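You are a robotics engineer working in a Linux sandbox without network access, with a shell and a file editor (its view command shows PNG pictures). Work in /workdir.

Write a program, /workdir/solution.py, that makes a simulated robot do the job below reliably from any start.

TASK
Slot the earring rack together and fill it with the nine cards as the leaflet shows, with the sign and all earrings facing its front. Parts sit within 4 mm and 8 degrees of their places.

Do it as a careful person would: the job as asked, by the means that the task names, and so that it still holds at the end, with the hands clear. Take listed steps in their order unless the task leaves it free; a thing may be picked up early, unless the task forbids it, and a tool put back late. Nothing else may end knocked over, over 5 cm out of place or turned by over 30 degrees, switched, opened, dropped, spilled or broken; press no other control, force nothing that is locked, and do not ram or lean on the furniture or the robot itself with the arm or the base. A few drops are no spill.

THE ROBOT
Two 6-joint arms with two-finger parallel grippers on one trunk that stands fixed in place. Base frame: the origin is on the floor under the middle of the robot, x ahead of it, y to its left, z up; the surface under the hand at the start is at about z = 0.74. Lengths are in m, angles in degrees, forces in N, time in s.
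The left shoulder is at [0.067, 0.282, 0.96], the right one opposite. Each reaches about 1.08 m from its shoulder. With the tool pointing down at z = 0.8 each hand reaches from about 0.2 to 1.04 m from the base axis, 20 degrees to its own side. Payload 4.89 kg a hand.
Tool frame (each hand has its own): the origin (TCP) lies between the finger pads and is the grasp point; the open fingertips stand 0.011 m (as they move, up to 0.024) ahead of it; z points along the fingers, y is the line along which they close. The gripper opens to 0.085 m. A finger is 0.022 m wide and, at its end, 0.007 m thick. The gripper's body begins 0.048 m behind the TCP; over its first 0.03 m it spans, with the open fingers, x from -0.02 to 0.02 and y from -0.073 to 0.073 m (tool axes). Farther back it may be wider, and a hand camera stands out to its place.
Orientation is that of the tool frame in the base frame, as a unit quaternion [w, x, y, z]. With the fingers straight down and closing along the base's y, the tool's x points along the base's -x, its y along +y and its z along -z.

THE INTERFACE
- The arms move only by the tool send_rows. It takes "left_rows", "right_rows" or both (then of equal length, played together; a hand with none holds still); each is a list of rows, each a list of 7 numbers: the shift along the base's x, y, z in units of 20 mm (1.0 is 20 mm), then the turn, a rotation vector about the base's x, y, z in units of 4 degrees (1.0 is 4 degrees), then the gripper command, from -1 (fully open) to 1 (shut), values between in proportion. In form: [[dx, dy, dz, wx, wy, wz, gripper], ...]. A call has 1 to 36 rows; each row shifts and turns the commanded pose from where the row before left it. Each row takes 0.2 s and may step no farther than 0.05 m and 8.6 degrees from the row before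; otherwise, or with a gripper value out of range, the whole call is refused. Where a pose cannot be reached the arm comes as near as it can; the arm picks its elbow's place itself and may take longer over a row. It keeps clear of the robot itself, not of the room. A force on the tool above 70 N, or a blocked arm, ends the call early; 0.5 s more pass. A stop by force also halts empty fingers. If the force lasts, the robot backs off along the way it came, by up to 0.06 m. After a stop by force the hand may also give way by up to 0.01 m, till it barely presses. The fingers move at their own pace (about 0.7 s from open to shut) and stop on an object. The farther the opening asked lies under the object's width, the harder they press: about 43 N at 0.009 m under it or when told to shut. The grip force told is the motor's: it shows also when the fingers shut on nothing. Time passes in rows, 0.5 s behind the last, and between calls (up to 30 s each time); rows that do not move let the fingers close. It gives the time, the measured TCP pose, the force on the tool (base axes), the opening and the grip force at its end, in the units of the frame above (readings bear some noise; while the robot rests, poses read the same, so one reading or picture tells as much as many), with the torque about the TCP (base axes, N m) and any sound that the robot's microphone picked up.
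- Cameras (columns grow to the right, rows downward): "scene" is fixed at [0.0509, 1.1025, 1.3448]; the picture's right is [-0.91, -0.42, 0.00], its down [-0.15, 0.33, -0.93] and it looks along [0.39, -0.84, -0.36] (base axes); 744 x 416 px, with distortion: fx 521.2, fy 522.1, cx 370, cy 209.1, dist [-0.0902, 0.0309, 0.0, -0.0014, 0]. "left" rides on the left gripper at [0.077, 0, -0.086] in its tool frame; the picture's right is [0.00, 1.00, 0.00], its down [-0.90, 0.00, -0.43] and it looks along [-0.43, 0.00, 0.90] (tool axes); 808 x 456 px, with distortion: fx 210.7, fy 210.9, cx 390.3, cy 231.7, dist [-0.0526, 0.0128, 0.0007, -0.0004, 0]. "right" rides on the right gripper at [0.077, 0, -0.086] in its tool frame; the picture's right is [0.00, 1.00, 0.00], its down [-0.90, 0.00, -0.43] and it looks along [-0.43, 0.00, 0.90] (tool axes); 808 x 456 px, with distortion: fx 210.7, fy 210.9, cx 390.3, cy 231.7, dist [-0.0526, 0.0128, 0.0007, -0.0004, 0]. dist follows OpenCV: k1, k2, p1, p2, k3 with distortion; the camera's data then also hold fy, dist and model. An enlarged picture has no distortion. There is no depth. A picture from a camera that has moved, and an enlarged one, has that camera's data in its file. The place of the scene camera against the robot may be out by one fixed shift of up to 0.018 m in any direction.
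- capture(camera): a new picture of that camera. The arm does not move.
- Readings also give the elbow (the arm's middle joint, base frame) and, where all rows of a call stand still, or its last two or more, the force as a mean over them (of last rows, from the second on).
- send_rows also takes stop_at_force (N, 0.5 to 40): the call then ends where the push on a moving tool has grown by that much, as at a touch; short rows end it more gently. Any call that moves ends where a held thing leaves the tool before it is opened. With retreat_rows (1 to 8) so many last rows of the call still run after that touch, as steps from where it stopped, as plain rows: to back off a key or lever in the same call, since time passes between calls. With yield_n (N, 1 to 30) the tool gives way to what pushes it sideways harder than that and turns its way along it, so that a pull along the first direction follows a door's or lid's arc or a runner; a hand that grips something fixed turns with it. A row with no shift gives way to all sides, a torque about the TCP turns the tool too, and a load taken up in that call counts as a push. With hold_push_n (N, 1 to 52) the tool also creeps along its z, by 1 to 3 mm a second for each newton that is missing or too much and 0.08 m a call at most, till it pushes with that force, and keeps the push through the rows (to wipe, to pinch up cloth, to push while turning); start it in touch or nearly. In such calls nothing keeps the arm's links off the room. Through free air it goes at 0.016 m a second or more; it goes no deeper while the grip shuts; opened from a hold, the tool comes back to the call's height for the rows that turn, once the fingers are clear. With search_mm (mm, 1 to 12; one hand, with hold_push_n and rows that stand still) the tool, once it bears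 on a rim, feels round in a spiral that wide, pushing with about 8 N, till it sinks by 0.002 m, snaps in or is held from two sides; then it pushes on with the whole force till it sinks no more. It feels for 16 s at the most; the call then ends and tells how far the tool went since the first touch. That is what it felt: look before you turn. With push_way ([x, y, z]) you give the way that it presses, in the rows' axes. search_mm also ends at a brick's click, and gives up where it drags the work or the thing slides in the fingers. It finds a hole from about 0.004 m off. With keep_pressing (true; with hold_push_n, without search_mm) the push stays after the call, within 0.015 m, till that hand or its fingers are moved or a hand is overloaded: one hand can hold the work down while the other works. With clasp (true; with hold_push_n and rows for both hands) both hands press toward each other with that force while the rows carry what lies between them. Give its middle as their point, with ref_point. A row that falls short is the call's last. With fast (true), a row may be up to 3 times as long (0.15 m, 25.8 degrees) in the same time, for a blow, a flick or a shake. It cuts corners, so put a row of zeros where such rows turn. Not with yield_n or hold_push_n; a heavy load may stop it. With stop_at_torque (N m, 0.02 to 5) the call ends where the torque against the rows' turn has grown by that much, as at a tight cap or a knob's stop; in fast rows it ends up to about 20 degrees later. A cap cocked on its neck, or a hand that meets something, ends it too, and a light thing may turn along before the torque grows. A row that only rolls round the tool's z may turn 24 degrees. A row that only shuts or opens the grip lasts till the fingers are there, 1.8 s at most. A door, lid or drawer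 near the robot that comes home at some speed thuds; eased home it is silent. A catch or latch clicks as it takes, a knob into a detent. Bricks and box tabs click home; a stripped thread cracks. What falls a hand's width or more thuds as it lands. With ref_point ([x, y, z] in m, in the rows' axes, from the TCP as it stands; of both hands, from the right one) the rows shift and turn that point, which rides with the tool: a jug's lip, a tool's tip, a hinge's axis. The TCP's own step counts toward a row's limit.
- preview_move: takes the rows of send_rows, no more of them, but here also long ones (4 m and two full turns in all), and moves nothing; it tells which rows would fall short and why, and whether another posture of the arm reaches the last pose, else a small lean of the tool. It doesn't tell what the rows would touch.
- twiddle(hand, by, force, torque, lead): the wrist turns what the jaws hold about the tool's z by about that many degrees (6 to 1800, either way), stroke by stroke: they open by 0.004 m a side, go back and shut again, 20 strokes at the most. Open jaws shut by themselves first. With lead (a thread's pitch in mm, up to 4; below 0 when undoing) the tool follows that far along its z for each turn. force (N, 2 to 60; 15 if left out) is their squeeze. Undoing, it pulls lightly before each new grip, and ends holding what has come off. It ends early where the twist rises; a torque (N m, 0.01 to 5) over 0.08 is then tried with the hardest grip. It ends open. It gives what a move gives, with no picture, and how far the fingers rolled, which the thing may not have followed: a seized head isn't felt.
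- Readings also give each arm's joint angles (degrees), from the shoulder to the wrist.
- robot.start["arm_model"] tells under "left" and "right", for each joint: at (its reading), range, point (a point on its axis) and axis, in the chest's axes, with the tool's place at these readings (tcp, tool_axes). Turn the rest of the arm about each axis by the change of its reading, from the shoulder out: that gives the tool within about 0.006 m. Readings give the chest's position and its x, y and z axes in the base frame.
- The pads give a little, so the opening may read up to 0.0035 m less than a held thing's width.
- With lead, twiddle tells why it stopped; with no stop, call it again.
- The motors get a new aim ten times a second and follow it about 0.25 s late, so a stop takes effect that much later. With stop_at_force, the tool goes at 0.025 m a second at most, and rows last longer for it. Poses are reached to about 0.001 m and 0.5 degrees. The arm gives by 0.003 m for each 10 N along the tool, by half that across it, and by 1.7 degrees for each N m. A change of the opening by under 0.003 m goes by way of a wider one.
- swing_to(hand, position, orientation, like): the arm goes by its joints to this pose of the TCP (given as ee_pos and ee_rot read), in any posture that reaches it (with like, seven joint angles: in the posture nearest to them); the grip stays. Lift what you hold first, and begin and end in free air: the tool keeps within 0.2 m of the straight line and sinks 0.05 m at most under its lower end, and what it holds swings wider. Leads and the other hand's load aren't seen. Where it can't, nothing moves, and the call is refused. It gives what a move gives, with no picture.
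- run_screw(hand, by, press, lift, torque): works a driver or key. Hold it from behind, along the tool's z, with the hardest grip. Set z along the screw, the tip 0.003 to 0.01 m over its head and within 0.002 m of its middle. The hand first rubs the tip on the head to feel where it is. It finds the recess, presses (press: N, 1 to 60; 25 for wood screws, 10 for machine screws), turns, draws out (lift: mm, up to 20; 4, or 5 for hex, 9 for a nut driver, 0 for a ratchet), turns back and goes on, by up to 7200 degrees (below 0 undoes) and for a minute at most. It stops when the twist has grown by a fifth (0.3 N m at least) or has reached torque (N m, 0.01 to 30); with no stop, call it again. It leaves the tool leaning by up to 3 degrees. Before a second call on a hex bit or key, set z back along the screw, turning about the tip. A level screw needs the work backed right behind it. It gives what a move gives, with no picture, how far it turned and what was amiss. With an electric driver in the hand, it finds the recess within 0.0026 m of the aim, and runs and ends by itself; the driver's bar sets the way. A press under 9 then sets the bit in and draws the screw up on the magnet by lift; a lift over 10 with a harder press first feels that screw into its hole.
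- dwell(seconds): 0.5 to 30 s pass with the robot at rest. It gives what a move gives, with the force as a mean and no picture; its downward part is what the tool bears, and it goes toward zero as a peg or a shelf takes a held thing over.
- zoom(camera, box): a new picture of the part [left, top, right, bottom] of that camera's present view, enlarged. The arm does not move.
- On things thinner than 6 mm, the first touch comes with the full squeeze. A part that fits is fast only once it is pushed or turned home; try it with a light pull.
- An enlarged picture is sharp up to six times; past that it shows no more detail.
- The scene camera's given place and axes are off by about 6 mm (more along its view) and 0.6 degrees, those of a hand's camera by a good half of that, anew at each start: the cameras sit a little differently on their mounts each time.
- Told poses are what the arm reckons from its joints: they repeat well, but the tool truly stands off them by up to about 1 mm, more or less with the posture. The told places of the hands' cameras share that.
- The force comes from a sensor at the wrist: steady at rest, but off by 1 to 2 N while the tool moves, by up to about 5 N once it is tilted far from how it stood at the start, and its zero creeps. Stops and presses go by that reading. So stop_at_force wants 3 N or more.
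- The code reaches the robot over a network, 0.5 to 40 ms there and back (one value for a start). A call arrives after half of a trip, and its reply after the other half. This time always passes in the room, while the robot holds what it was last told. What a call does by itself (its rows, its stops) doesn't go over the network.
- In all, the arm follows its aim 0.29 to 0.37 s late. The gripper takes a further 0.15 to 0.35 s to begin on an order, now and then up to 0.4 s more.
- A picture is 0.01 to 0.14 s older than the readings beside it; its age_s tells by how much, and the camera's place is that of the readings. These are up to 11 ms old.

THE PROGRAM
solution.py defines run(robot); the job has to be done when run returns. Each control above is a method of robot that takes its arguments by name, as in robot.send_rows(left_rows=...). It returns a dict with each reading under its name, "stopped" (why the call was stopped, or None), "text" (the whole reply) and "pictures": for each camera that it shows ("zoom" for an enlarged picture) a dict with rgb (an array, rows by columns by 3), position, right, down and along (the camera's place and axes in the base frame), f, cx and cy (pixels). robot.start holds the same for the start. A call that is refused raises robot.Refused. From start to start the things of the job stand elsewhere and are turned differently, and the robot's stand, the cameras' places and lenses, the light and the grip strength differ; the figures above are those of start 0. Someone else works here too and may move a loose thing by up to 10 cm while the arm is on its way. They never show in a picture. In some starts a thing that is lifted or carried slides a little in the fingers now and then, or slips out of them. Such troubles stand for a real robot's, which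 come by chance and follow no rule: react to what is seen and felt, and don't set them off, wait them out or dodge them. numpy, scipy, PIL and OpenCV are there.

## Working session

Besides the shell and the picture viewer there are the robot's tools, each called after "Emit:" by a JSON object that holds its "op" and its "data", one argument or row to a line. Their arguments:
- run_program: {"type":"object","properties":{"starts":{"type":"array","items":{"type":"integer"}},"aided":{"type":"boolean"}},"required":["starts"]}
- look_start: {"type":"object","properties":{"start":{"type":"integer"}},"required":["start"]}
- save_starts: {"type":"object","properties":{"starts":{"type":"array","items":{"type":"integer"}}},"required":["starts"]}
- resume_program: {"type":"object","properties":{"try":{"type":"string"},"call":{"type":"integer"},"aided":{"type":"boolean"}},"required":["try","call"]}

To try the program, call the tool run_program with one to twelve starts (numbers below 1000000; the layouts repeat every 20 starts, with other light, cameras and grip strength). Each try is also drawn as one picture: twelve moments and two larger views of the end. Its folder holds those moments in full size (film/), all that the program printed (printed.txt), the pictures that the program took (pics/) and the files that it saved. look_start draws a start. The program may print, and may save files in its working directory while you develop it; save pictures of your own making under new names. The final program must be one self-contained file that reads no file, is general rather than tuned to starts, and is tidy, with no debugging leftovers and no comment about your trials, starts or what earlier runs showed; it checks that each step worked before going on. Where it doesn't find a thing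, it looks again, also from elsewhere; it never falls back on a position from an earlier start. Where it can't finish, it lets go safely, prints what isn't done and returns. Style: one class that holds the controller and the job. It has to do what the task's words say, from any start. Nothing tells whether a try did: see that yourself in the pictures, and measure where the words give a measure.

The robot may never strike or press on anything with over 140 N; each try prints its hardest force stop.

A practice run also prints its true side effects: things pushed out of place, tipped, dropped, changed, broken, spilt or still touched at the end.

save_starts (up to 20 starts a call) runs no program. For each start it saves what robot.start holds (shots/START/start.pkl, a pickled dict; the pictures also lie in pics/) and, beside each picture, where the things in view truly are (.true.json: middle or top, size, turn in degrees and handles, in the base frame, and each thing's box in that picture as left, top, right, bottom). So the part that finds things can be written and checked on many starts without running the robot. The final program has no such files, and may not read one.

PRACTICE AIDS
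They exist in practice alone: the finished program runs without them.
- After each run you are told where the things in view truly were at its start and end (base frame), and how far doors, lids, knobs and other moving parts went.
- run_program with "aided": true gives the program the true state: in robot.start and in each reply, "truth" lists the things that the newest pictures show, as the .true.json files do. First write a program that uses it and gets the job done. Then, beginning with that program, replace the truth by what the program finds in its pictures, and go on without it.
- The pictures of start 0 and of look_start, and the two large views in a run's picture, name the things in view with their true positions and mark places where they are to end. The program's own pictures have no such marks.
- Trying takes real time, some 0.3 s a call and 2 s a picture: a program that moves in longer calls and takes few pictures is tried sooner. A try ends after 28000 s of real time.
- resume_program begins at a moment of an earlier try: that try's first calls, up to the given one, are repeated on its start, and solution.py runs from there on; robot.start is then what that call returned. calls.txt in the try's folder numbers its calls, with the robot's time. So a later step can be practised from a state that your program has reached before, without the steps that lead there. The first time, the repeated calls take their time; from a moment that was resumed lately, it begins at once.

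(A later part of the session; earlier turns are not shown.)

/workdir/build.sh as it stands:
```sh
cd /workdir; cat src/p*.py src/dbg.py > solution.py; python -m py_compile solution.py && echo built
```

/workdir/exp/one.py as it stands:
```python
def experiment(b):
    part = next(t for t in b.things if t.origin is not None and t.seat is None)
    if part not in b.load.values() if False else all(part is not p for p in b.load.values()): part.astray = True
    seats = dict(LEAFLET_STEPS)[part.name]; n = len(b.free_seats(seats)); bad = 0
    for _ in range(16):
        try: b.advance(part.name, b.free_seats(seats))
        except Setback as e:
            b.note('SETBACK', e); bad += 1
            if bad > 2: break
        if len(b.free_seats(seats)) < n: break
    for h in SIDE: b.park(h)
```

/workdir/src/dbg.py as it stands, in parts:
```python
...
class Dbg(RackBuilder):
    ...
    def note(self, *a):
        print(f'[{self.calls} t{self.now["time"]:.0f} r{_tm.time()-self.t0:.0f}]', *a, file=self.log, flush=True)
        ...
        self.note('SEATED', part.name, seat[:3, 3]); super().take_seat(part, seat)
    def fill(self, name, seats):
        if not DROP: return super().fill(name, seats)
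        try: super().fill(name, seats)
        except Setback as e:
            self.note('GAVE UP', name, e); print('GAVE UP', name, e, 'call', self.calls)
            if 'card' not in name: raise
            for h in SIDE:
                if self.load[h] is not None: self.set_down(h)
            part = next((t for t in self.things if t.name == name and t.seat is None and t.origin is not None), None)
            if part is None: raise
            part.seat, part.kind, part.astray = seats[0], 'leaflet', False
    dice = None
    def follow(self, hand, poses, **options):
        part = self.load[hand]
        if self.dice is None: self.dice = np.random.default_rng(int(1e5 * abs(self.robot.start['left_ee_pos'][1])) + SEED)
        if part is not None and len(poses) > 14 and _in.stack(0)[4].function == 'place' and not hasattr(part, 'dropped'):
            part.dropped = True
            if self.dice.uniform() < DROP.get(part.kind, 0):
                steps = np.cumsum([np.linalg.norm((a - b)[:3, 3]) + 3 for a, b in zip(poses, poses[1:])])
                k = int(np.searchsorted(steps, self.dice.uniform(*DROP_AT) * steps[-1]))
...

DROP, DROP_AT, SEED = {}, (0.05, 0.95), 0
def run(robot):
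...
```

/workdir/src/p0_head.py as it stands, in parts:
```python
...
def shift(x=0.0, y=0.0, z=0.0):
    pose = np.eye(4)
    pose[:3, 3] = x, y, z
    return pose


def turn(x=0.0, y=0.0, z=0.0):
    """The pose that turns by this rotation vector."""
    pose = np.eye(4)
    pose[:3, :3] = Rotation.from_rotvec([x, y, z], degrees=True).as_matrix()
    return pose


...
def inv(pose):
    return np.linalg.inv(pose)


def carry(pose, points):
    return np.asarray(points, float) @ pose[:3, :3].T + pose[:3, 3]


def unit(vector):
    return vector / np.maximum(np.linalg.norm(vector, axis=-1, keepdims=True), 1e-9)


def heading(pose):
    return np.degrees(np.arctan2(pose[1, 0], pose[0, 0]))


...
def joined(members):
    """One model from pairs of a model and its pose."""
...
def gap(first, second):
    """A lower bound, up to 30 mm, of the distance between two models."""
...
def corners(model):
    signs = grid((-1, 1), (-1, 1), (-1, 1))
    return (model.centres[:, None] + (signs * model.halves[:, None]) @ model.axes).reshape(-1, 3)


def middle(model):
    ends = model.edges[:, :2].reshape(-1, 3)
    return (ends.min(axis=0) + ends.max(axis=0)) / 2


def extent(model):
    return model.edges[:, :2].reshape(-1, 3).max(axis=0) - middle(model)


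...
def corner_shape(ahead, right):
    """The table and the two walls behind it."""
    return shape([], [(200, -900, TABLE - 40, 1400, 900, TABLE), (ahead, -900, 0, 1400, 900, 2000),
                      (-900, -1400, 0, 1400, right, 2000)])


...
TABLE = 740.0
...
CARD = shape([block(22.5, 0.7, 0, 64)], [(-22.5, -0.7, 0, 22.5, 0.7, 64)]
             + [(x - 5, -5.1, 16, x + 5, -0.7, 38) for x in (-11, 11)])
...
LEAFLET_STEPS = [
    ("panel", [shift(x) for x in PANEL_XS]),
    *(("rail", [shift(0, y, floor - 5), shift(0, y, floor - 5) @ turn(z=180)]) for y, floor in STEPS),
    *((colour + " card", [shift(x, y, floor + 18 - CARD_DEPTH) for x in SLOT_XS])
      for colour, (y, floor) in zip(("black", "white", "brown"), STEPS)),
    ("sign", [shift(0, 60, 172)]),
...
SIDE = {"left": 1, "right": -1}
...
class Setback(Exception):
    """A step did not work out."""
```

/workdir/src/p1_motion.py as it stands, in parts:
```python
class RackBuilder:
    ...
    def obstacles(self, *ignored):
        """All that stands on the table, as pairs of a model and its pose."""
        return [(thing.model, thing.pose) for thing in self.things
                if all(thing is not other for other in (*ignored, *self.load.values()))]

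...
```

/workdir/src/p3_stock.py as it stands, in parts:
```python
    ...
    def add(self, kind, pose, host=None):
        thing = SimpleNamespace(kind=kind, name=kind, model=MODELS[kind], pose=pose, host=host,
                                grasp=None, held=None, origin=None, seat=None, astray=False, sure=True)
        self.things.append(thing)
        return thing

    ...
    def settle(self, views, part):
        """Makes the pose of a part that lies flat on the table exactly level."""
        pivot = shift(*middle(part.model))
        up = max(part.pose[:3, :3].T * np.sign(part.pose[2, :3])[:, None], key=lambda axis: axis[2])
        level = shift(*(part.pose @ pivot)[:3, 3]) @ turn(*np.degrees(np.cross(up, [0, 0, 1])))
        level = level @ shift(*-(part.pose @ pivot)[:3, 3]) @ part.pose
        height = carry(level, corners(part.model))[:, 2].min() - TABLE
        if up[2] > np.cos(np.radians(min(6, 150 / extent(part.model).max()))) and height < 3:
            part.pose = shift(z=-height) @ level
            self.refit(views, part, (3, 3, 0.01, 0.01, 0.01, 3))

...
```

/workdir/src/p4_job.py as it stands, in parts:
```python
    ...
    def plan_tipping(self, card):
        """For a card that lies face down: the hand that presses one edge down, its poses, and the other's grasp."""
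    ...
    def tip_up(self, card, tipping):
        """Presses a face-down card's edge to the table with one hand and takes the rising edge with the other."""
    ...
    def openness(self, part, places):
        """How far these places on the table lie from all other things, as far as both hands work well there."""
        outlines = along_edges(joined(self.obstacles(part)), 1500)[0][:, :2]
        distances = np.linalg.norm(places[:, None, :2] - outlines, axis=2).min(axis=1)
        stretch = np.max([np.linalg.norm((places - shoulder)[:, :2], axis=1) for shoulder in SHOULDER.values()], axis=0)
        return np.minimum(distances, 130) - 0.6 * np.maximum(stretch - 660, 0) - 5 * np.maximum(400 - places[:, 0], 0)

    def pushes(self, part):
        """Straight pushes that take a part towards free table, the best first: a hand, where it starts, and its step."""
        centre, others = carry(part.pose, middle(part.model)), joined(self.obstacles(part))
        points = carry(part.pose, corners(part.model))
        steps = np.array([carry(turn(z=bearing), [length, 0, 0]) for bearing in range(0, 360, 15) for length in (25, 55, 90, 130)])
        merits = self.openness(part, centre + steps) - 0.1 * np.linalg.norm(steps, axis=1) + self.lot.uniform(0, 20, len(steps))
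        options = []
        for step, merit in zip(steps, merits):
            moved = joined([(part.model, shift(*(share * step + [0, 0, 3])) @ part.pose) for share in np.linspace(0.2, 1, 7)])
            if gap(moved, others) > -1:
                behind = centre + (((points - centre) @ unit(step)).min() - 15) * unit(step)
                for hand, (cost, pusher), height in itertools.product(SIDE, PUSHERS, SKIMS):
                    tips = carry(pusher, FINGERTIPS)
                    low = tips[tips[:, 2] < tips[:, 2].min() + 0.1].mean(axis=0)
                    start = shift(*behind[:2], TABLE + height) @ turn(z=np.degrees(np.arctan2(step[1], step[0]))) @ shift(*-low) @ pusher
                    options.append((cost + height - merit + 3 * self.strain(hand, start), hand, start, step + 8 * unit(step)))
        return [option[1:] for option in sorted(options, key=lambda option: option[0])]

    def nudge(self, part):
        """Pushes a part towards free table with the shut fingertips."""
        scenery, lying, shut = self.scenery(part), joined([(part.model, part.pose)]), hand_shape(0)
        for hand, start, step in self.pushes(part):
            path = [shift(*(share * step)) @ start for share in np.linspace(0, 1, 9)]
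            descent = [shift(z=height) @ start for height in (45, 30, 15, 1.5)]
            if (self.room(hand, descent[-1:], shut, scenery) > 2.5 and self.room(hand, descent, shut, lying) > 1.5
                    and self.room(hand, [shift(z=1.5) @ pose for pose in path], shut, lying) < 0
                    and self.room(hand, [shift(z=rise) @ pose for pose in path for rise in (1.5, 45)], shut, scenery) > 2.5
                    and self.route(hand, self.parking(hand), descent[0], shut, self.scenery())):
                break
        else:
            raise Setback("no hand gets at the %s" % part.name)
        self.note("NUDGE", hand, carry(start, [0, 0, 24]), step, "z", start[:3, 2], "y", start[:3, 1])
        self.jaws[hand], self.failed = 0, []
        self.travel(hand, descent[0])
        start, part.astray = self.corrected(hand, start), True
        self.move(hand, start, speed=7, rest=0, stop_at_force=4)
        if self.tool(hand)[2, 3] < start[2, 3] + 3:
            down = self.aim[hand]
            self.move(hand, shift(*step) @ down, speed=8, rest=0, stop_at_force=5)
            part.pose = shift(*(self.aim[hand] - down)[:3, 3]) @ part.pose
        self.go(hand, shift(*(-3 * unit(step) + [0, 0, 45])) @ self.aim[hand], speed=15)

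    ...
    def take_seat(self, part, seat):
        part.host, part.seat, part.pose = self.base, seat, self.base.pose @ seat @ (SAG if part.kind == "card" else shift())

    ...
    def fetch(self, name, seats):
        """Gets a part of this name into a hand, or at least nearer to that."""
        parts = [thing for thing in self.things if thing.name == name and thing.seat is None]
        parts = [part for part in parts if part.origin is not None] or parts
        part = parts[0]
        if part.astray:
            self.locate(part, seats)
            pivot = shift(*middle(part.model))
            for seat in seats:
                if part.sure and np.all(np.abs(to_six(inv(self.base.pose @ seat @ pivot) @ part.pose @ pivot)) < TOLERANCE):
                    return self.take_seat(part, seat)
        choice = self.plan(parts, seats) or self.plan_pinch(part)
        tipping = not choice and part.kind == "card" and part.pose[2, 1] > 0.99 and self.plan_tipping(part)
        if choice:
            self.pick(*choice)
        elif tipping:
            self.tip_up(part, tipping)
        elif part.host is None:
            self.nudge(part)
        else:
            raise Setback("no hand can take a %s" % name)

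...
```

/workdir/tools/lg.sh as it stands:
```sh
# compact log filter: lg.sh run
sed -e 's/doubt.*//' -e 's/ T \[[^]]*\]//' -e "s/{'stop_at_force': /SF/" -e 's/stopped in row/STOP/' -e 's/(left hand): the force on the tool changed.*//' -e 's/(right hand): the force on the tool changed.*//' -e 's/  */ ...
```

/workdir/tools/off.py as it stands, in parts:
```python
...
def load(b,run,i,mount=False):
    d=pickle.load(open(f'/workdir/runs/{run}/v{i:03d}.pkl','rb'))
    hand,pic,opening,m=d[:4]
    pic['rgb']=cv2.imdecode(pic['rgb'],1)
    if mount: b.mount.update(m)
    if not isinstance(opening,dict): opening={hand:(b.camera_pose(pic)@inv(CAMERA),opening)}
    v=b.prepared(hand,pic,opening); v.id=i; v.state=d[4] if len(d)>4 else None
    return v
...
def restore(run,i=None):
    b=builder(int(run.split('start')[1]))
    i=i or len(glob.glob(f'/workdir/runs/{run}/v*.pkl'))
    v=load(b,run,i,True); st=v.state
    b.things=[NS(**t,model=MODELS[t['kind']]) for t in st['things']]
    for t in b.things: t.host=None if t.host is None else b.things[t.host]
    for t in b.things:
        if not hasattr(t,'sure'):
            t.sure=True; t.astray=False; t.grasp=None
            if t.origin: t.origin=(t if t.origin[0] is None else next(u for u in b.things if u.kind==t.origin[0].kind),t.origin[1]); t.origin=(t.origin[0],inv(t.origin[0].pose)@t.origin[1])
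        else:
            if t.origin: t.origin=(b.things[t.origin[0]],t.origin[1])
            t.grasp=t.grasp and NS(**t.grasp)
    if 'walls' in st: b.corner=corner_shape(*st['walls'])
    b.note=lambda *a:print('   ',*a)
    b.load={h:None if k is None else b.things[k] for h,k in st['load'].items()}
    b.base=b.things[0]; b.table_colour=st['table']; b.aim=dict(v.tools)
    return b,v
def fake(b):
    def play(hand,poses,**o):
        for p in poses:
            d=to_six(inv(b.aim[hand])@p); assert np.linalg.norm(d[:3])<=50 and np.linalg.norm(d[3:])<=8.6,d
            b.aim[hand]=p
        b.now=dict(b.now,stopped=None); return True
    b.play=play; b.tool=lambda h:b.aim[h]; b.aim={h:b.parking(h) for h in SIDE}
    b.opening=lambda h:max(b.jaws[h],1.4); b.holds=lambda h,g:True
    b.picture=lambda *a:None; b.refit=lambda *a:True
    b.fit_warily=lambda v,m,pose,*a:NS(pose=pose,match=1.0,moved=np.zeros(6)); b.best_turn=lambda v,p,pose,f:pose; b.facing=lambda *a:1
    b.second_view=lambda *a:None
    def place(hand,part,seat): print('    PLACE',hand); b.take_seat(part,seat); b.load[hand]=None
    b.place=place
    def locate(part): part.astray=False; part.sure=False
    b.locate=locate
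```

```bash
cd /workdir && python3 - <<'EOF'
def sub(path, pairs):
    s = open(path).read()
    for a, b in pairs:
        assert s.count(a) == 1, (path, a, s.count(a))
        s = s.replace(a, b)
    open(path, 'w').write(s)
sub('src/p3_stock.py', [
('''lies flat on the table exactly level."""''', '''lies flat on the table or on a holder exactly level."""'''),
('''        height = carry(level, corners(part.model))[:, 2].min() - TABLE
        if up[2] > np.cos(np.radians(min(6, 150 / extent(part.model).max()))) and height < 3:
''', '''        height = min(carry(level, corners(part.model))[:, 2].min() - TABLE - np.array([0, 16]), key=abs)
        if up[2] > np.cos(np.radians(min(6, 150 / extent(part.model).max()))) and abs(height) < 3.5:
'''),
])
sub('src/p4_job.py', [('part.pose[2, 1] > 0.99 and', 'part.pose[2, 1] > 0.9999 and')])
EOF
ls -d runs/*/ | tr '\n' ' '; cat > tools/t_push.py <<'EOF'
from off import *
WALL={0:(1095,-640),2:(1095,-710),4:(990,-745),6:(1040,-590),7:(1145,-695),8:(1105,-695),9:(1095,-595),10:(995,-600),11:(995,-635),12:(1090,-695),13:(1085,-640),14:(1150,-645),1:(1095,-690),3:(995,-645),5:(995,-600)}
def scene(run,rng):
    """layout of a run at the card stage, k cards already in the rack"""
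    n=int(run.split('start')[1])
    i=next(i for i in range(7,60) if any(' card' in t['name'] for t in pickle.load(open(f'/workdir/runs/{run}/v{i:03d}.pkl','rb'))[4]['things']))
    b,v=restore(run,i); b.note=lambda *a:None
    if 'walls' not in v.state: b.corner=corner_shape(*WALL.get(n%20,(990,-590)))
    b.load={h:None for h in SIDE}
    for t in b.things: t.origin=t.seat=None
    todo=[(name,s) for name,seats in LEAFLET_STEPS for s in (seats[:1] if name=='rail' else seats)]
    k=5+rng.integers(9)
    for name,seat in todo[:k]:
        b.take_seat(next(t for t in b.things if t.name==name and t.seat is None),seat)
    card=next(t for t in b.things if t.name==todo[k][0] and t.seat is None)
    return b,card,b.base.pose@todo[k][1]
def lay(b,card,xy,yaw):
    tray=next(t for t in b.things if t.kind=='card holder'); q=carry(inv(tray.pose),[*xy,746])
    z=761.1 if abs(q[0])<100 and abs(q[1])<54 else 745.1
    others=joined(b.obstacles(card))
    for r in range(0,60,3):
        for a in np.radians(np.arange(0,360,30)):
            p=np.r_[xy+r*np.array([np.cos(a),np.sin(a)]),z]; q=carry(inv(tray.pose),p)
            if z>750 and not(abs(q[0])<100 and abs(q[1])<54): continue
            pose=shift(*p)@turn(z=yaw)@turn(x=90)@shift(z=-32)
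            if gap(joined([(CARD,shift(z=0.5)@pose)]),others)>0: card.pose=pose; return True
    return False
if __name__=='__main__':
  rng=np.random.default_rng(int(sys.argv[1])); res=[]
  for run in sys.argv[2:]:
    for rep in range(2):
        b,card,seat=scene(run,rng); fake(b); home=card.pose[:2,3]; card.host=None
        if not lay(b,card,home+rng.uniform(0,0.8)*(seat[:2,3]-home)+rng.normal(0,20,2),rng.uniform(0,360)): continue
        out=[]; t0=time.time(); ok=False
        for k in range(9):
            c=carry(card.pose,middle(CARD)); out.append(f'({c[0]:.0f},{c[1]:.0f}{"T" if c[2]>750 else ""})')
            t=b.plan_tipping(card)
            if t:
                try: b.tip_up(card,t); ok=True; break
                except Setback as e: out.append('x'); lay(b,card,c[:2],heading(card.pose)); card.astray=False; continue
            got=[]; b.note=lambda *a:got.append(a)
            try: b.nudge(card)
            except Setback as e: out.append(str(e)); break
            a=next(g for g in got if g[0]=='NUDGE'); bearing=np.degrees(np.arctan2(a[3][1],a[3][0])); out.append(f'{a[1][0]}{np.degrees(np.arccos(-a[5][2])):.0f}')
            yaw=heading(card.pose); yaw-=((yaw-bearing+45)%90-45)*0.8+rng.normal(0,10)
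            lay(b,card,carry(card.pose,middle(CARD))[:2]-8*unit(a[3][:2])+rng.normal(0,6,2),yaw)
        res.append(k if ok else 99); print(run,'OK' if ok else 'FAIL',*out,round(time.time()-t0),flush=True)
  print(res)
EOF
```

```text
runs/002_start1/ runs/003_start1/ runs/004_start7/ runs/005_start3/ runs/006_start0/ runs/006_start10/ runs/006_start14/ runs/006_start18/ runs/006_start3/ runs/006_start7/ runs/007_start0/ runs/008_start1/ runs/008_start2/ runs/008_start3/ runs/008_start4/ runs/008_start5/ runs/008_start7/ runs/009_start0/ runs/009_start10/ runs/009_start11/ runs/009_start12/ runs/009_start13/ runs/009_start14/ runs/009_start2/ runs/009_start4/ runs/009_start6/ runs/009_start7/ runs/009_start8/ runs/009_start9/ runs/010_start10/ runs/010_start15/ runs/010_start16/ runs/010_start17/ runs/010_start18/ runs/010_start19/ runs/010_start2/ runs/010_start4/ runs/010_start6/ runs/010_start7/ runs/010_start8/ runs/010_start9/ runs/011_start9/ runs/012_start9/ runs/013_start9/ runs/014_start9/ runs/015_start0/ runs/015_start1/ runs/015_start11/ runs/015_start12/ runs/015_start13/ runs/015_start14/ runs/015_start17/ runs/015_start2/ runs/015_start3/ runs/015_start5/ runs/015_start7/ runs/015_start8/ runs/016_start9/ 
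```

```bash
cd /workdir/tools && sed -i 's/b.best_turn=lambda v,p,pose,f:pose/b.best_turn=lambda v,p,pose,f,t:NS(pose=pose,match=1.0)/; s/def locate(part):/def locate(part,seats):/' off.py && (OMP_NUM_THREADS=1 OPENBLAS_NUM_THREADS=1 timeout 550 python3 t_push.py 0 015_start0 015_start1 015_start2 015_start3 015_start5 015_start7 015_start8 015_start11 015_start12 015_start13 > /tmp/a.txt 2>&1 & OMP_NUM_THREADS=1 OPENBLAS_NUM_THREADS=1 timeout 550 python3 t_push.py 1 015_start14 015_start17 010_start4 010_start6 010_start9 010_start10 010_start15 010_start16 010_start18 010_start19 > /tmp/b.txt 2>&1; wait); cut -c1-200 /tmp/a.txt /tmp/b.txt
```

```text
/workdir/tools/t_push.py:44: RuntimeWarning: invalid value encountered in arccos
  a=next(g for g in got if g[0]=='NUDGE'); bearing=np.degrees(np.arctan2(a[3][1],a[3][0])); out.append(f'{a[1][0]}{np.degrees(np.arccos(-a[5][2])):.0f}')
015_start0 FAIL (697,150) lnan (711,132) l0 (759,128) l0 (691,141) l0 (709,119) l0 (691,133) l0 (696,137) l0 (727,138) l0 (697,141) l15 18
015_start1 OK (736,-12) l0 (870,-41) r0 (846,-20) r0 (845,10) 4
015_start1 OK (598,1) 0
015_start7 OK (714,111) l0 (695,59) l0 (567,35) 3
015_start7 OK (699,57) l15 (570,15) 2
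015_start8 FAIL (716,94) l0 (684,89) l0 (679,93) l0 (671,91) l0 (669,92) l15 (698,104) l0 (685,91) l0 (667,88) l15 (672,90) l15 11
015_start8 OK (738,212) l0 (724,132) 1
015_start11 OK (578,101) l15 (493,76) l0 (439,57) l0 (413,51) 4
015_start11 OK (516,119) l0 (488,64) l0 (438,48) l0 (454,77) l0 (401,54) l0 (431,67) 6
015_start12 OK (752,84) l0 (633,50) 2
015_start13 OK (650,106) l15 (521,128) 2
[99, 3, 0, 2, 1, 99, 1, 3, 5, 1, 1]
015_start14 OK (626,21) l0 (559,88) 2
015_start14 OK (673,91) 0
015_start17 OK (631,98) 1
015_start17 FAIL (613,201T) no hand gets at the black card 0
010_start4 OK (524,-21) r0 (432,-20) 2
010_start4 OK (661,15) l15 (583,19) 2
010_start6 OK (512,117) 0
010_start9 OK (585,206) 0
010_start9 OK (594,87) 1
010_start10 FAIL (421,196) l0 (427,175) l0 (410,162) l0 (436,163) l0 (406,168) l0 (412,140) l15 (435,144) l15 (412,141) l15 (442,145) l0 11
010_start15 OK (568,83) l0 (444,46) l0 (405,89) 3
010_start16 OK (632,175) l0 (502,142) l15 (421,165) 3
010_start16 OK (546,174) l0 (425,165) l0 (404,187) x (404,187) x (404,187) 6
010_start18 OK (522,108) l15 (469,79) l0 (422,44) r0 (430,99) l0 (408,96) 7
010_start19 OK (528,165) l0 (395,132) 2
[1, 0, 0, 99, 1, 1, 0, 0, 0, 99, 2, 2, 4, 4, 1]
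```

```bash
cd /workdir && python3 - <<'EOF'
def sub(path, pairs):
    s = open(path).read()
    for a, b in pairs:
        assert s.count(a) == 1, (path, a, s.count(a))
        s = s.replace(a, b)
    open(path, 'w').write(s)
sub('src/p4_job.py', [
('''        merits = self.openness(part, centre + steps) - 0.1 * np.linalg.norm(steps, axis=1) + self.lot.uniform(0, 20, len(steps))
''', '''        merits = self.openness(part, centre + steps) - 0.1 * np.linalg.norm(steps, axis=1) + self.lot.uniform(0, 20, len(steps))
        for place in part.trail:
            merits -= 0.4 * np.maximum(120 - np.linalg.norm(centre + steps - place, axis=1), 0)
'''),
('''        self.jaws[hand], self.failed = 0, []
''', '''        self.jaws[hand], self.failed = 0, []
        part.trail.append(carry(part.pose, middle(part.model)))
'''),
('''Straight pushes that take a part towards free table, the best first''', '''Straight pushes towards free table and away from where a part has lain, the best first'''),
])
sub('src/p3_stock.py', [('seat=None, astray=False, sure=True)', 'seat=None, astray=False, sure=True, trail=[])')])
sub('tools/off.py', [("    if 'walls' in st:", "    for t in b.things: t.trail=list(getattr(t,'trail',[]))\n    if 'walls' in st:")])
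s=open('tools/t_push.py').read()
s=s.replace("np.arccos(-a[5][2])","np.arccos(min(-a[5][2],1))").replace("for rep in range(2):","for rep in range(4):").replace("range(9):\n            c=","range(12):\n            c=")
open('tools/t_push.py','w').write(s)
EOF
cd tools; (OMP_NUM_THREADS=1 OPENBLAS_NUM_THREADS=1 timeout 550 python3 t_push.py 0 015_start0 015_start1 015_start2 015_start3 015_start5 015_start7 015_start8 015_start11 015_start12 015_start13 > /tmp/a.txt 2>&1 & OMP_NUM_THREADS=1 OPENBLAS_NUM_THREADS=1 timeout 550 python3 t_push.py 1 015_start14 015_start17 010_start4 010_start6 010_start9 010_start10 010_start15 010_start16 010_start18 010_start19 > /tmp/b.txt 2>&1; wait); grep -hE "FAIL|^\[" /tmp/a.txt /tmp/b.txt | cut -c1-260
```

```text
015_start2 FAIL (650,83) l0 (636,78) l30 (635,76) l30 (649,74) l0 (653,75) l0 (658,79) l0 (648,82) l0 (650,80) l0 (641,81) l0 (645,79) l0 (644,81) l0 (645,79) l0 85
015_start3 FAIL (628,100) l15 (603,100) l15 (589,99) l15 (565,98) l15 (562,97) l30 (520,30) no hand gets at the black card 27
[3, 0, 9, 5, 1, 99, 5, 99, 0, 9, 0, 8, 3, 2, 1, 1, 0, 1, 1, 0, 6, 1, 1, 1, 2, 2]
[1, 0, 1, 0, 0, 1, 2, 0, 3, 7, 4, 0, 0, 0, 0, 0, 0, 0, 2, 4, 2, 4, 6, 2, 2]
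```

```bash
cd /workdir && sh tools/lg.sh 015_start1 | sed -n '/^\[22[2-9] /p' | cut -c1-150 | head; sed -n 221,229p runs/015_start1/calls.txt; sed -i 's/if bad > 2: break/if bad > 4: break/; s/range(16)/range(14)/' exp/one.py; python3 tools/mk_resume.py 015_start1 71 exp/one.py
```

```text
[222 t549] play r 1 err [-0.39 0.98 -0.65 -0.13 0.19 0.09] F [0. -0.7 0.9] w10.8/1.2 
[223 t551] play r 5 SF14} err [-0.23 0.82 -0.45 -0.2 0.28 0.09] F [-0.1 -0.4 -1.1] w10.8/1.2 
[223 t551] held [-1.55 -3.23 -0.38] 0
[223 t551] FORCED DROP white card [684.47 18.87 951.08]
[224 t555] TRUTH white earring card [661. 46. 761.] -118.0 90
[224 t555] TEXT heard: thud
[226 t558] play r 1 err [0.35 0.9 -0.61 0.19 0.36 0.05] F [-0.3 -0.4 0.1] w10.8/16.8 
[226 t558] play r 4 err [0.35 0.9 -0.61 0.19 0.36 0.05] F [-0.3 -0.4 0.1] w10.8/16.8 
[226 t558] SETBACK the white card slipped out of the fingers
221 547.4 s send_rows
222 548.9 s send_rows
223 551.2 s send_rows
224 554.8 s send_rows
225 556.7 s send_rows
226 558.0 s send_rows
227 563.0 s send_rows
228 563.1 s zoom
229 568.9 s send_rows
ok
```

Emit:
{"op": "resume_program", "data": {
  "try": "015_start1",
  "call": 226,
  "aided": true
}}

```text
start 1: the program ran to its end; ended at 848 s after 85 calls; force stops 0; side effects: none; picture: runs/017_start1/film.png
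truly, at the start (base frame, m): rack base middle [0.606, -0.118, 0.749], turned 179.0 degrees; stepped side panel middle [0.951, 0.159, 0.846], turned -125.0 degrees; stepped side panel middle [0.919, 0.115, 0.846], turned -125.0 degrees; slotted rail middle [0.55, -0.426, 0.751], turned -77.0 degrees; black earring card middle [0.644, 0.143, 0.779], turned -108.0 degrees; black earring card middle [0.659, 0.062, 0.779], turned -108.0 degrees; black earring card middle [0.742, 0.186, 0.779], turned -108.0 degrees; slotted rail middle [0.649, -0.39, 0.751], turned -90.0 degrees; white earring card middle [0.667, 0.211, 0.779], turned -108.0 degrees; white earring card middle [0.682, 0.131, 0.779], turned -108.0 degrees; white earring card middle [0.697, 0.05, 0.779], turned -108.0 degrees; slotted rail middle [0.727, -0.44, 0.751], turned -90.0 degrees; brown earring card middle [0.621, 0.075, 0.779], turned -108.0 degrees; brown earring card middle [0.705, 0.199, 0.779], turned -108.0 degrees; brown earring card middle [0.72, 0.118, 0.779], turned -108.0 degrees; green sign middle [0.803, -0.347, 0.769], turned -90.0 degrees
truly, at the end (base frame, m): rack base middle [0.606, -0.118, 0.749], turned 179.0 degrees; stepped side panel middle [0.521, -0.117, 0.846], turned 179.0 degrees; stepped side panel middle [0.691, -0.119, 0.846], turned 179.0 degrees; slotted rail middle [0.607, -0.07, 0.782], turned 179.0 degrees; black earring card middle [0.543, -0.065, 0.815], turned 179.0 degrees; black earring card middle [0.671, -0.067, 0.815], turned 179.0 degrees; black earring card middle [0.607, -0.066, 0.815], turned 179.0 degrees; slotted rail middle [0.606, -0.15, 0.842], turned 179.0 degrees; white earring card middle [0.666, 0.211, 0.779], turned -108.0 degrees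; white earring card middle [0.682, 0.13, 0.779], turned -108.0 degrees; white earring card middle [0.606, -0.107, 0.845], turned 179.0 degrees; slotted rail middle [0.606, -0.11, 0.812], turned 179.0 degrees; brown earring card middle [0.621, 0.075, 0.779], turned -108.0 degrees; brown earring card middle [0.704, 0.199, 0.779], turned -108.0 degrees; brown earring card middle [0.72, 0.118, 0.779], turned -108.0 degrees; green sign middle [0.803, -0.347, 0.769], turned -90.0 degrees
t 848.0 pics 25 real 369
```

```bash
cd /workdir && sh tools/lg.sh 017_start1 | grep -vE " fit |held \[" | cut -c1-190 | head -70
```

```text
[1 t563] TRUTH rack base [606. -118. 749.] 179.0 0
[1 t563] TRUTH stepped side panel [521. -117. 846.] 179.0 0
[1 t563] TRUTH stepped side panel [691. -119. 846.] 179.0 0
[1 t563] TRUTH slotted rail [607. -70. 782.] 179.0 0
[1 t563] TRUTH black earring card [543. -65. 815.] 179.0 2
[1 t563] TRUTH black earring card [671. -67. 815.] 179.0 3
[1 t563] TRUTH black earring card [607. -66. 815.] 179.0 3
[1 t563] TRUTH slotted rail [606. -150. 842.] 179.0 0
[1 t563] TRUTH white earring card [666. 211. 779.] -108.0 2
[1 t563] TRUTH white earring card [682. 130. 779.] -108.0 2
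[1 t563] TRUTH white earring card [661. 46. 761.] -118.0 90
[1 t563] TRUTH slotted rail [606. -110. 812.] 179.0 0
[1 t563] TRUTH brown earring card [621. 75. 779.] -108.0 2
[1 t563] TRUTH brown earring card [704. 199. 779.] -108.0 2
[1 t563] TRUTH brown earring card [720. 118. 779.] -108.0 2
[1 t563] TRUTH green sign [803. -347. 769.] -90.0 0
[10 t584] HUNT white card [(0.51, 0.95, array([661., 45., 765.]))]
[10 t584] TURNS [0.25 0.55 0.25 0.55] [0.95 0.95 0.95 0.95]
[10 t584] LOCATE white card [661.47 44.64 764.94] y [0. -0.01 1. ] z [-0.88 0.47 0.01] False False
[10 t584] NUDGE left [680.8 78.11 759.3 ] [-31.5 -54.56 0. ] z [-0. -0. -1.] y [0.87 -0.5 0. ]
[13 t613] play l 10 SF4} err [0.43 -0.05 0.09 0.11 -0.2 -0.2 ] F [0.1 -0.3 1.2] w0.0/16.8 
[14 t617] play l 12 SF5} err [0.36 0.11 0.19 0.11 -0.2 -0.2 ] F [0.4 0.5 0.1] w0.0/16.8 
[14 t617] TRUTH white earring card [645. 11. 749.] -115.0 88
[26 t650] HUNT white card [(0.53, 0.89, array([645., 9., 752.]))]
[26 t650] TURNS [0.19 0.5 0.19 0.49] [0.89 0.89 0.89 0.89]
[26 t650] LOCATE white card [644.6 8.69 751.78] y [-0.12 -0.31 0.94] z [-0.91 0.42 0.02] False False
[26 t650] NUDGE left [693.18 -4.33 741.8 ] [-133.3 35.72 0. ] z [-0. -0. -1.] y [0.97 -0.26 0. ]
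[29 t678] play l 10 SF4} err [0.2 -0.67 0.09 -0.04 -0.32 -0.41] F [0.2 0.4 1. ] w0.0/16.8 
[30 t685] play l 26 SF5} err [0.19 -0.25 -0.01 -0.04 -0.32 -0.41] F [0.1 0.3 0.1] w0.0/16.8 
[30 t685] TRUTH white earring card [523. 37. 743.] -105.0 92
[41 t712] HUNT white card [(0.71, 1.0, array([523., 36., 745.]))]
[41 t712] TURNS [0.3 0.6 0.3 0.6] [1. 1. 1. 1.]
[41 t712] LOCATE white card [522.58 36.01 745.1 ] y [0. -0. 1.] z [-0.97 0.26 0. ] False False
[41 t712] TIP_UP right 1 [553.51 27.81 745.1 ]
[46 t740] play r 20 SF3.5} err [0.09 -2.07 -1.27 0.1 -0.36 -0.11] F [-2.2 -2.1 -0.7] w20.0/0.0 STOP 19 
[46 t740] TRUTH white earring card [522. 33. 752.] -105.0 90
[48 t740] TIPPED 0.8070175438596491 [2.99 -1.82 0.34 0.03 0.88 -2.64]
[50 t746] play l 11 SF5} err [1.07 0.84 -0.61 0.02 -0.03 -0.33] F [-1.4 -0.1 0.8] w20.0/0.0 
[51 t747] play l 1 err [1.07 0.84 -0.61 0.02 -0.03 -0.33] F [-1. 0. 0.8] w1.2/0.0 
[52 t749] play r 8 err [-0.38 0.54 0.1 -0.11 -0.1 -0.06] F [-1.3 -0.2 -2.6] w1.2/0.0 
[53 t751] play l 7 err [1.26 1.08 -0.33 -0.07 0.08 -0.38] F [-1.4 -0.3 0.2] w1.2/0.0 
[54 t758] play r 27 err [0.69 -0.02 0.22 0.11 -0.34 0.11] F [0.8 -1. 0.1] w1.2/0.0 
[55 t765] play l 34 err [0. -1.49 -0.21 -0.32 -0.13 -0.26] F [-1.1 -1.2 -0.8] w1.2/0.0 
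[56 t772] play r 31 err [-0.27 0.41 0.36 0.01 -0.07 -0.17] F [-0.3 -4.6 -0.2] w1.2/0.0 
[58 t772] EXAMINE white card 0.82 [1.35 0.17 -3.3 -0.01 1.23 -0.07]
[58 t772] TURNS [0.18 0.09 0.21 0.81] [0.82 0.82 0.82 0.82]
[60 t785] play l 53 err [-0.59 -0.49 -1.04 -0.37 -0.16 -0.53] F [-1.5 -1.9 -0.5] w1.2/0.0 
[61 t790] play r 17 err [0.04 0.13 0.52 0.01 -0.18 0.19] F [0.1 -2.7 0.6] w1.2/16.8 
[62 t792] play r 6 err [0.05 -0.3 0.63 -0.17 -0.06 0.22] F [-0.2 -2.9 0.1] w1.2/16.8 
[63 t792] HANDOVER right 0.94 [-0.52 0.73 -0.53 -0.17 -0. 0.2 ] grasp [-0. 0. 74. 0. 180. 0.] tools [[0.42 -0.72 -0.55]
 [710.18 57.28 907.91]] [-0.04 0.57 -0.82]
[64 t795] play r 12 SF5} err [0.13 -0.56 0.83 -0.08 -0.18 0.22] F [0.4 -2.9 1.2] w1.2/16.8 
[65 t797] play r 1 err [0.14 -0.45 0.74 -0.08 -0.18 0.22] F [0.9 -3. 0.8] w1.2/1.2 
[66 t798] play l 1 err [-0.53 -0.36 -1.01 -0.37 -0.16 -0.53] F [-1.8 -1.5 -0.5] w10.8/1.2 
[67 t801] play l 9 err [-1.26 0.23 -1.29 0.05 0.14 -0.56] F [-1.4 -1.6 -1. ] w10.8/1.2 
[69 t813] play r 53 err [0.06 -0.3 0.6 0.17 -0.15 0.02] F [0. -0.9 0. ] w10.8/1.2 
[71 t822] play l 37 err [2.29 0.02 -0.05 -0.1 -0.04 -0.79] F [-1.5 -0.3 -0.1] w10.8/1.2 
[73 t824] play r 5 SF5} err [-0.5 -0.52 0.36 0.29 -0.26 -0.05] F [-0.6 -1.4 0.4] w10.8/1.2 
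[75 t824] LOAD white card 0.88 [1.24 0.03 -0.76 -0.01 0.44 -0.25]
[76 t826] play r 4 SF6} err [-0.34 -0.58 1.36 -0.01 -0.26 0.16] F [0. -0.9 0.7] w10.8/1.2 
[76 t826] error [0.2 0.15 13.62 0.24 -0.06 -0.18]
[77 t830] play r 13 SF6} err [-0.26 -0.65 -2.94 -0.01 -0.26 0.16] F [-0.2 -1. 1.6] w10.8/1.2 STOP 13 
[77 t830] pressed [0.12 0.02 -0.28 0.24 -0.06 -0.18]
[77 t830] SEATED white card [0. -8. 67.]
[78 t831] play r 1 err [0. -0. 0. -0. 0. 0.] F [0.2 -1.4 0.5] w10.8/10.8 
[78 t831] TRUTH white earring card [606. -107. 845.] 179.0 1
[80 t833] VERIFY white card 0.72 [0.57 0.52 0.68 -0.43 0.52 -0.06]
```

```bash
cd /workdir && python3 - <<'EOF'
s=open('src/dbg.py').read()
a=s.index("    def fill(self, name, seats):"); b=s.index("    dice = None")
s=s[:a]+'''    def fill(self, name, seats):
        self.steps = 0
        try: super().fill(name, seats)
        except Setback as e:
            self.note('GAVE UP', name, e); print('GAVE UP', name, e, 'call', self.calls); raise
    steps = 0
    def advance(self, name, seats):
        self.steps += 1
        if DROP and self.steps > 17: raise Setback('capped')
        return super().advance(name, seats)
'''+s[b:]
s=s.replace("DROP, DROP_AT, SEED = {}, (0.05, 0.95), 0","DROP, DROP_AT, SEED = {'card': 0.25, 'rail': 0.12, 'panel': 0.08, 'sign': 0.3}, (0.05, 0.95), 0")
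open('src/dbg.py','w').write(s)
EOF
sh build.sh; cat tools/drops.py
```

```text
built
import sys,re,glob
for run in sys.argv[1:]:
  for d in sorted(glob.glob(f'/workdir/runs/{run}*'),key=lambda d:int(d.split('start')[1])):
    on=False
    for l in open(d+'/log.txt'):
        m=re.match(r'\[(\d+) t(\d+) r(\d+)\] *(.*)',l)
        if not m: continue
        c,t,r,x=m.groups(); x=re.sub(r' +',' ',x).replace('[ ','[')
        if not on and (x.startswith('FORCED') or x.startswith('SETBACK')):
            on=True; seq=[]; head=f'{d.split("_")[1][5:]}@{c} '+('F' if x.startswith('FORCED') else 'n'); t0=int(t); first=None; loc=None
        if not on: continue
        if x.startswith('TRUTH') and first is None: first=re.sub(r'earring |TRUTH ','',x).replace('.','')
        if x.startswith('LOCATE') and loc is None: loc=re.sub(r'\.\d+','',x[x.index('['):x.index(']')+1])+x[x.index(' y '):x.index(' z ')]
        for k,v in (('LOCATE','l'),('NUDGE','N'),('TIP_UP','T'),('PICK','P'),('EXAMINE','E'),('HANDOVER','H'),('SETBACK','!')):
            if x.startswith(k): seq.append('S' if k=='NUDGE' and ' True ' in x else v)
        if x.startswith('SEATED') or x.startswith('GAVE UP'):
            on=False; print(head,first,'|',loc,'|',''.join(seq)[:44],'OK' if x.startswith('SEATED') else 'FAIL',int(t)-t0)
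    if on: print(head,first,'|',loc,'|',''.join(seq)[:44],'OPEN')
```

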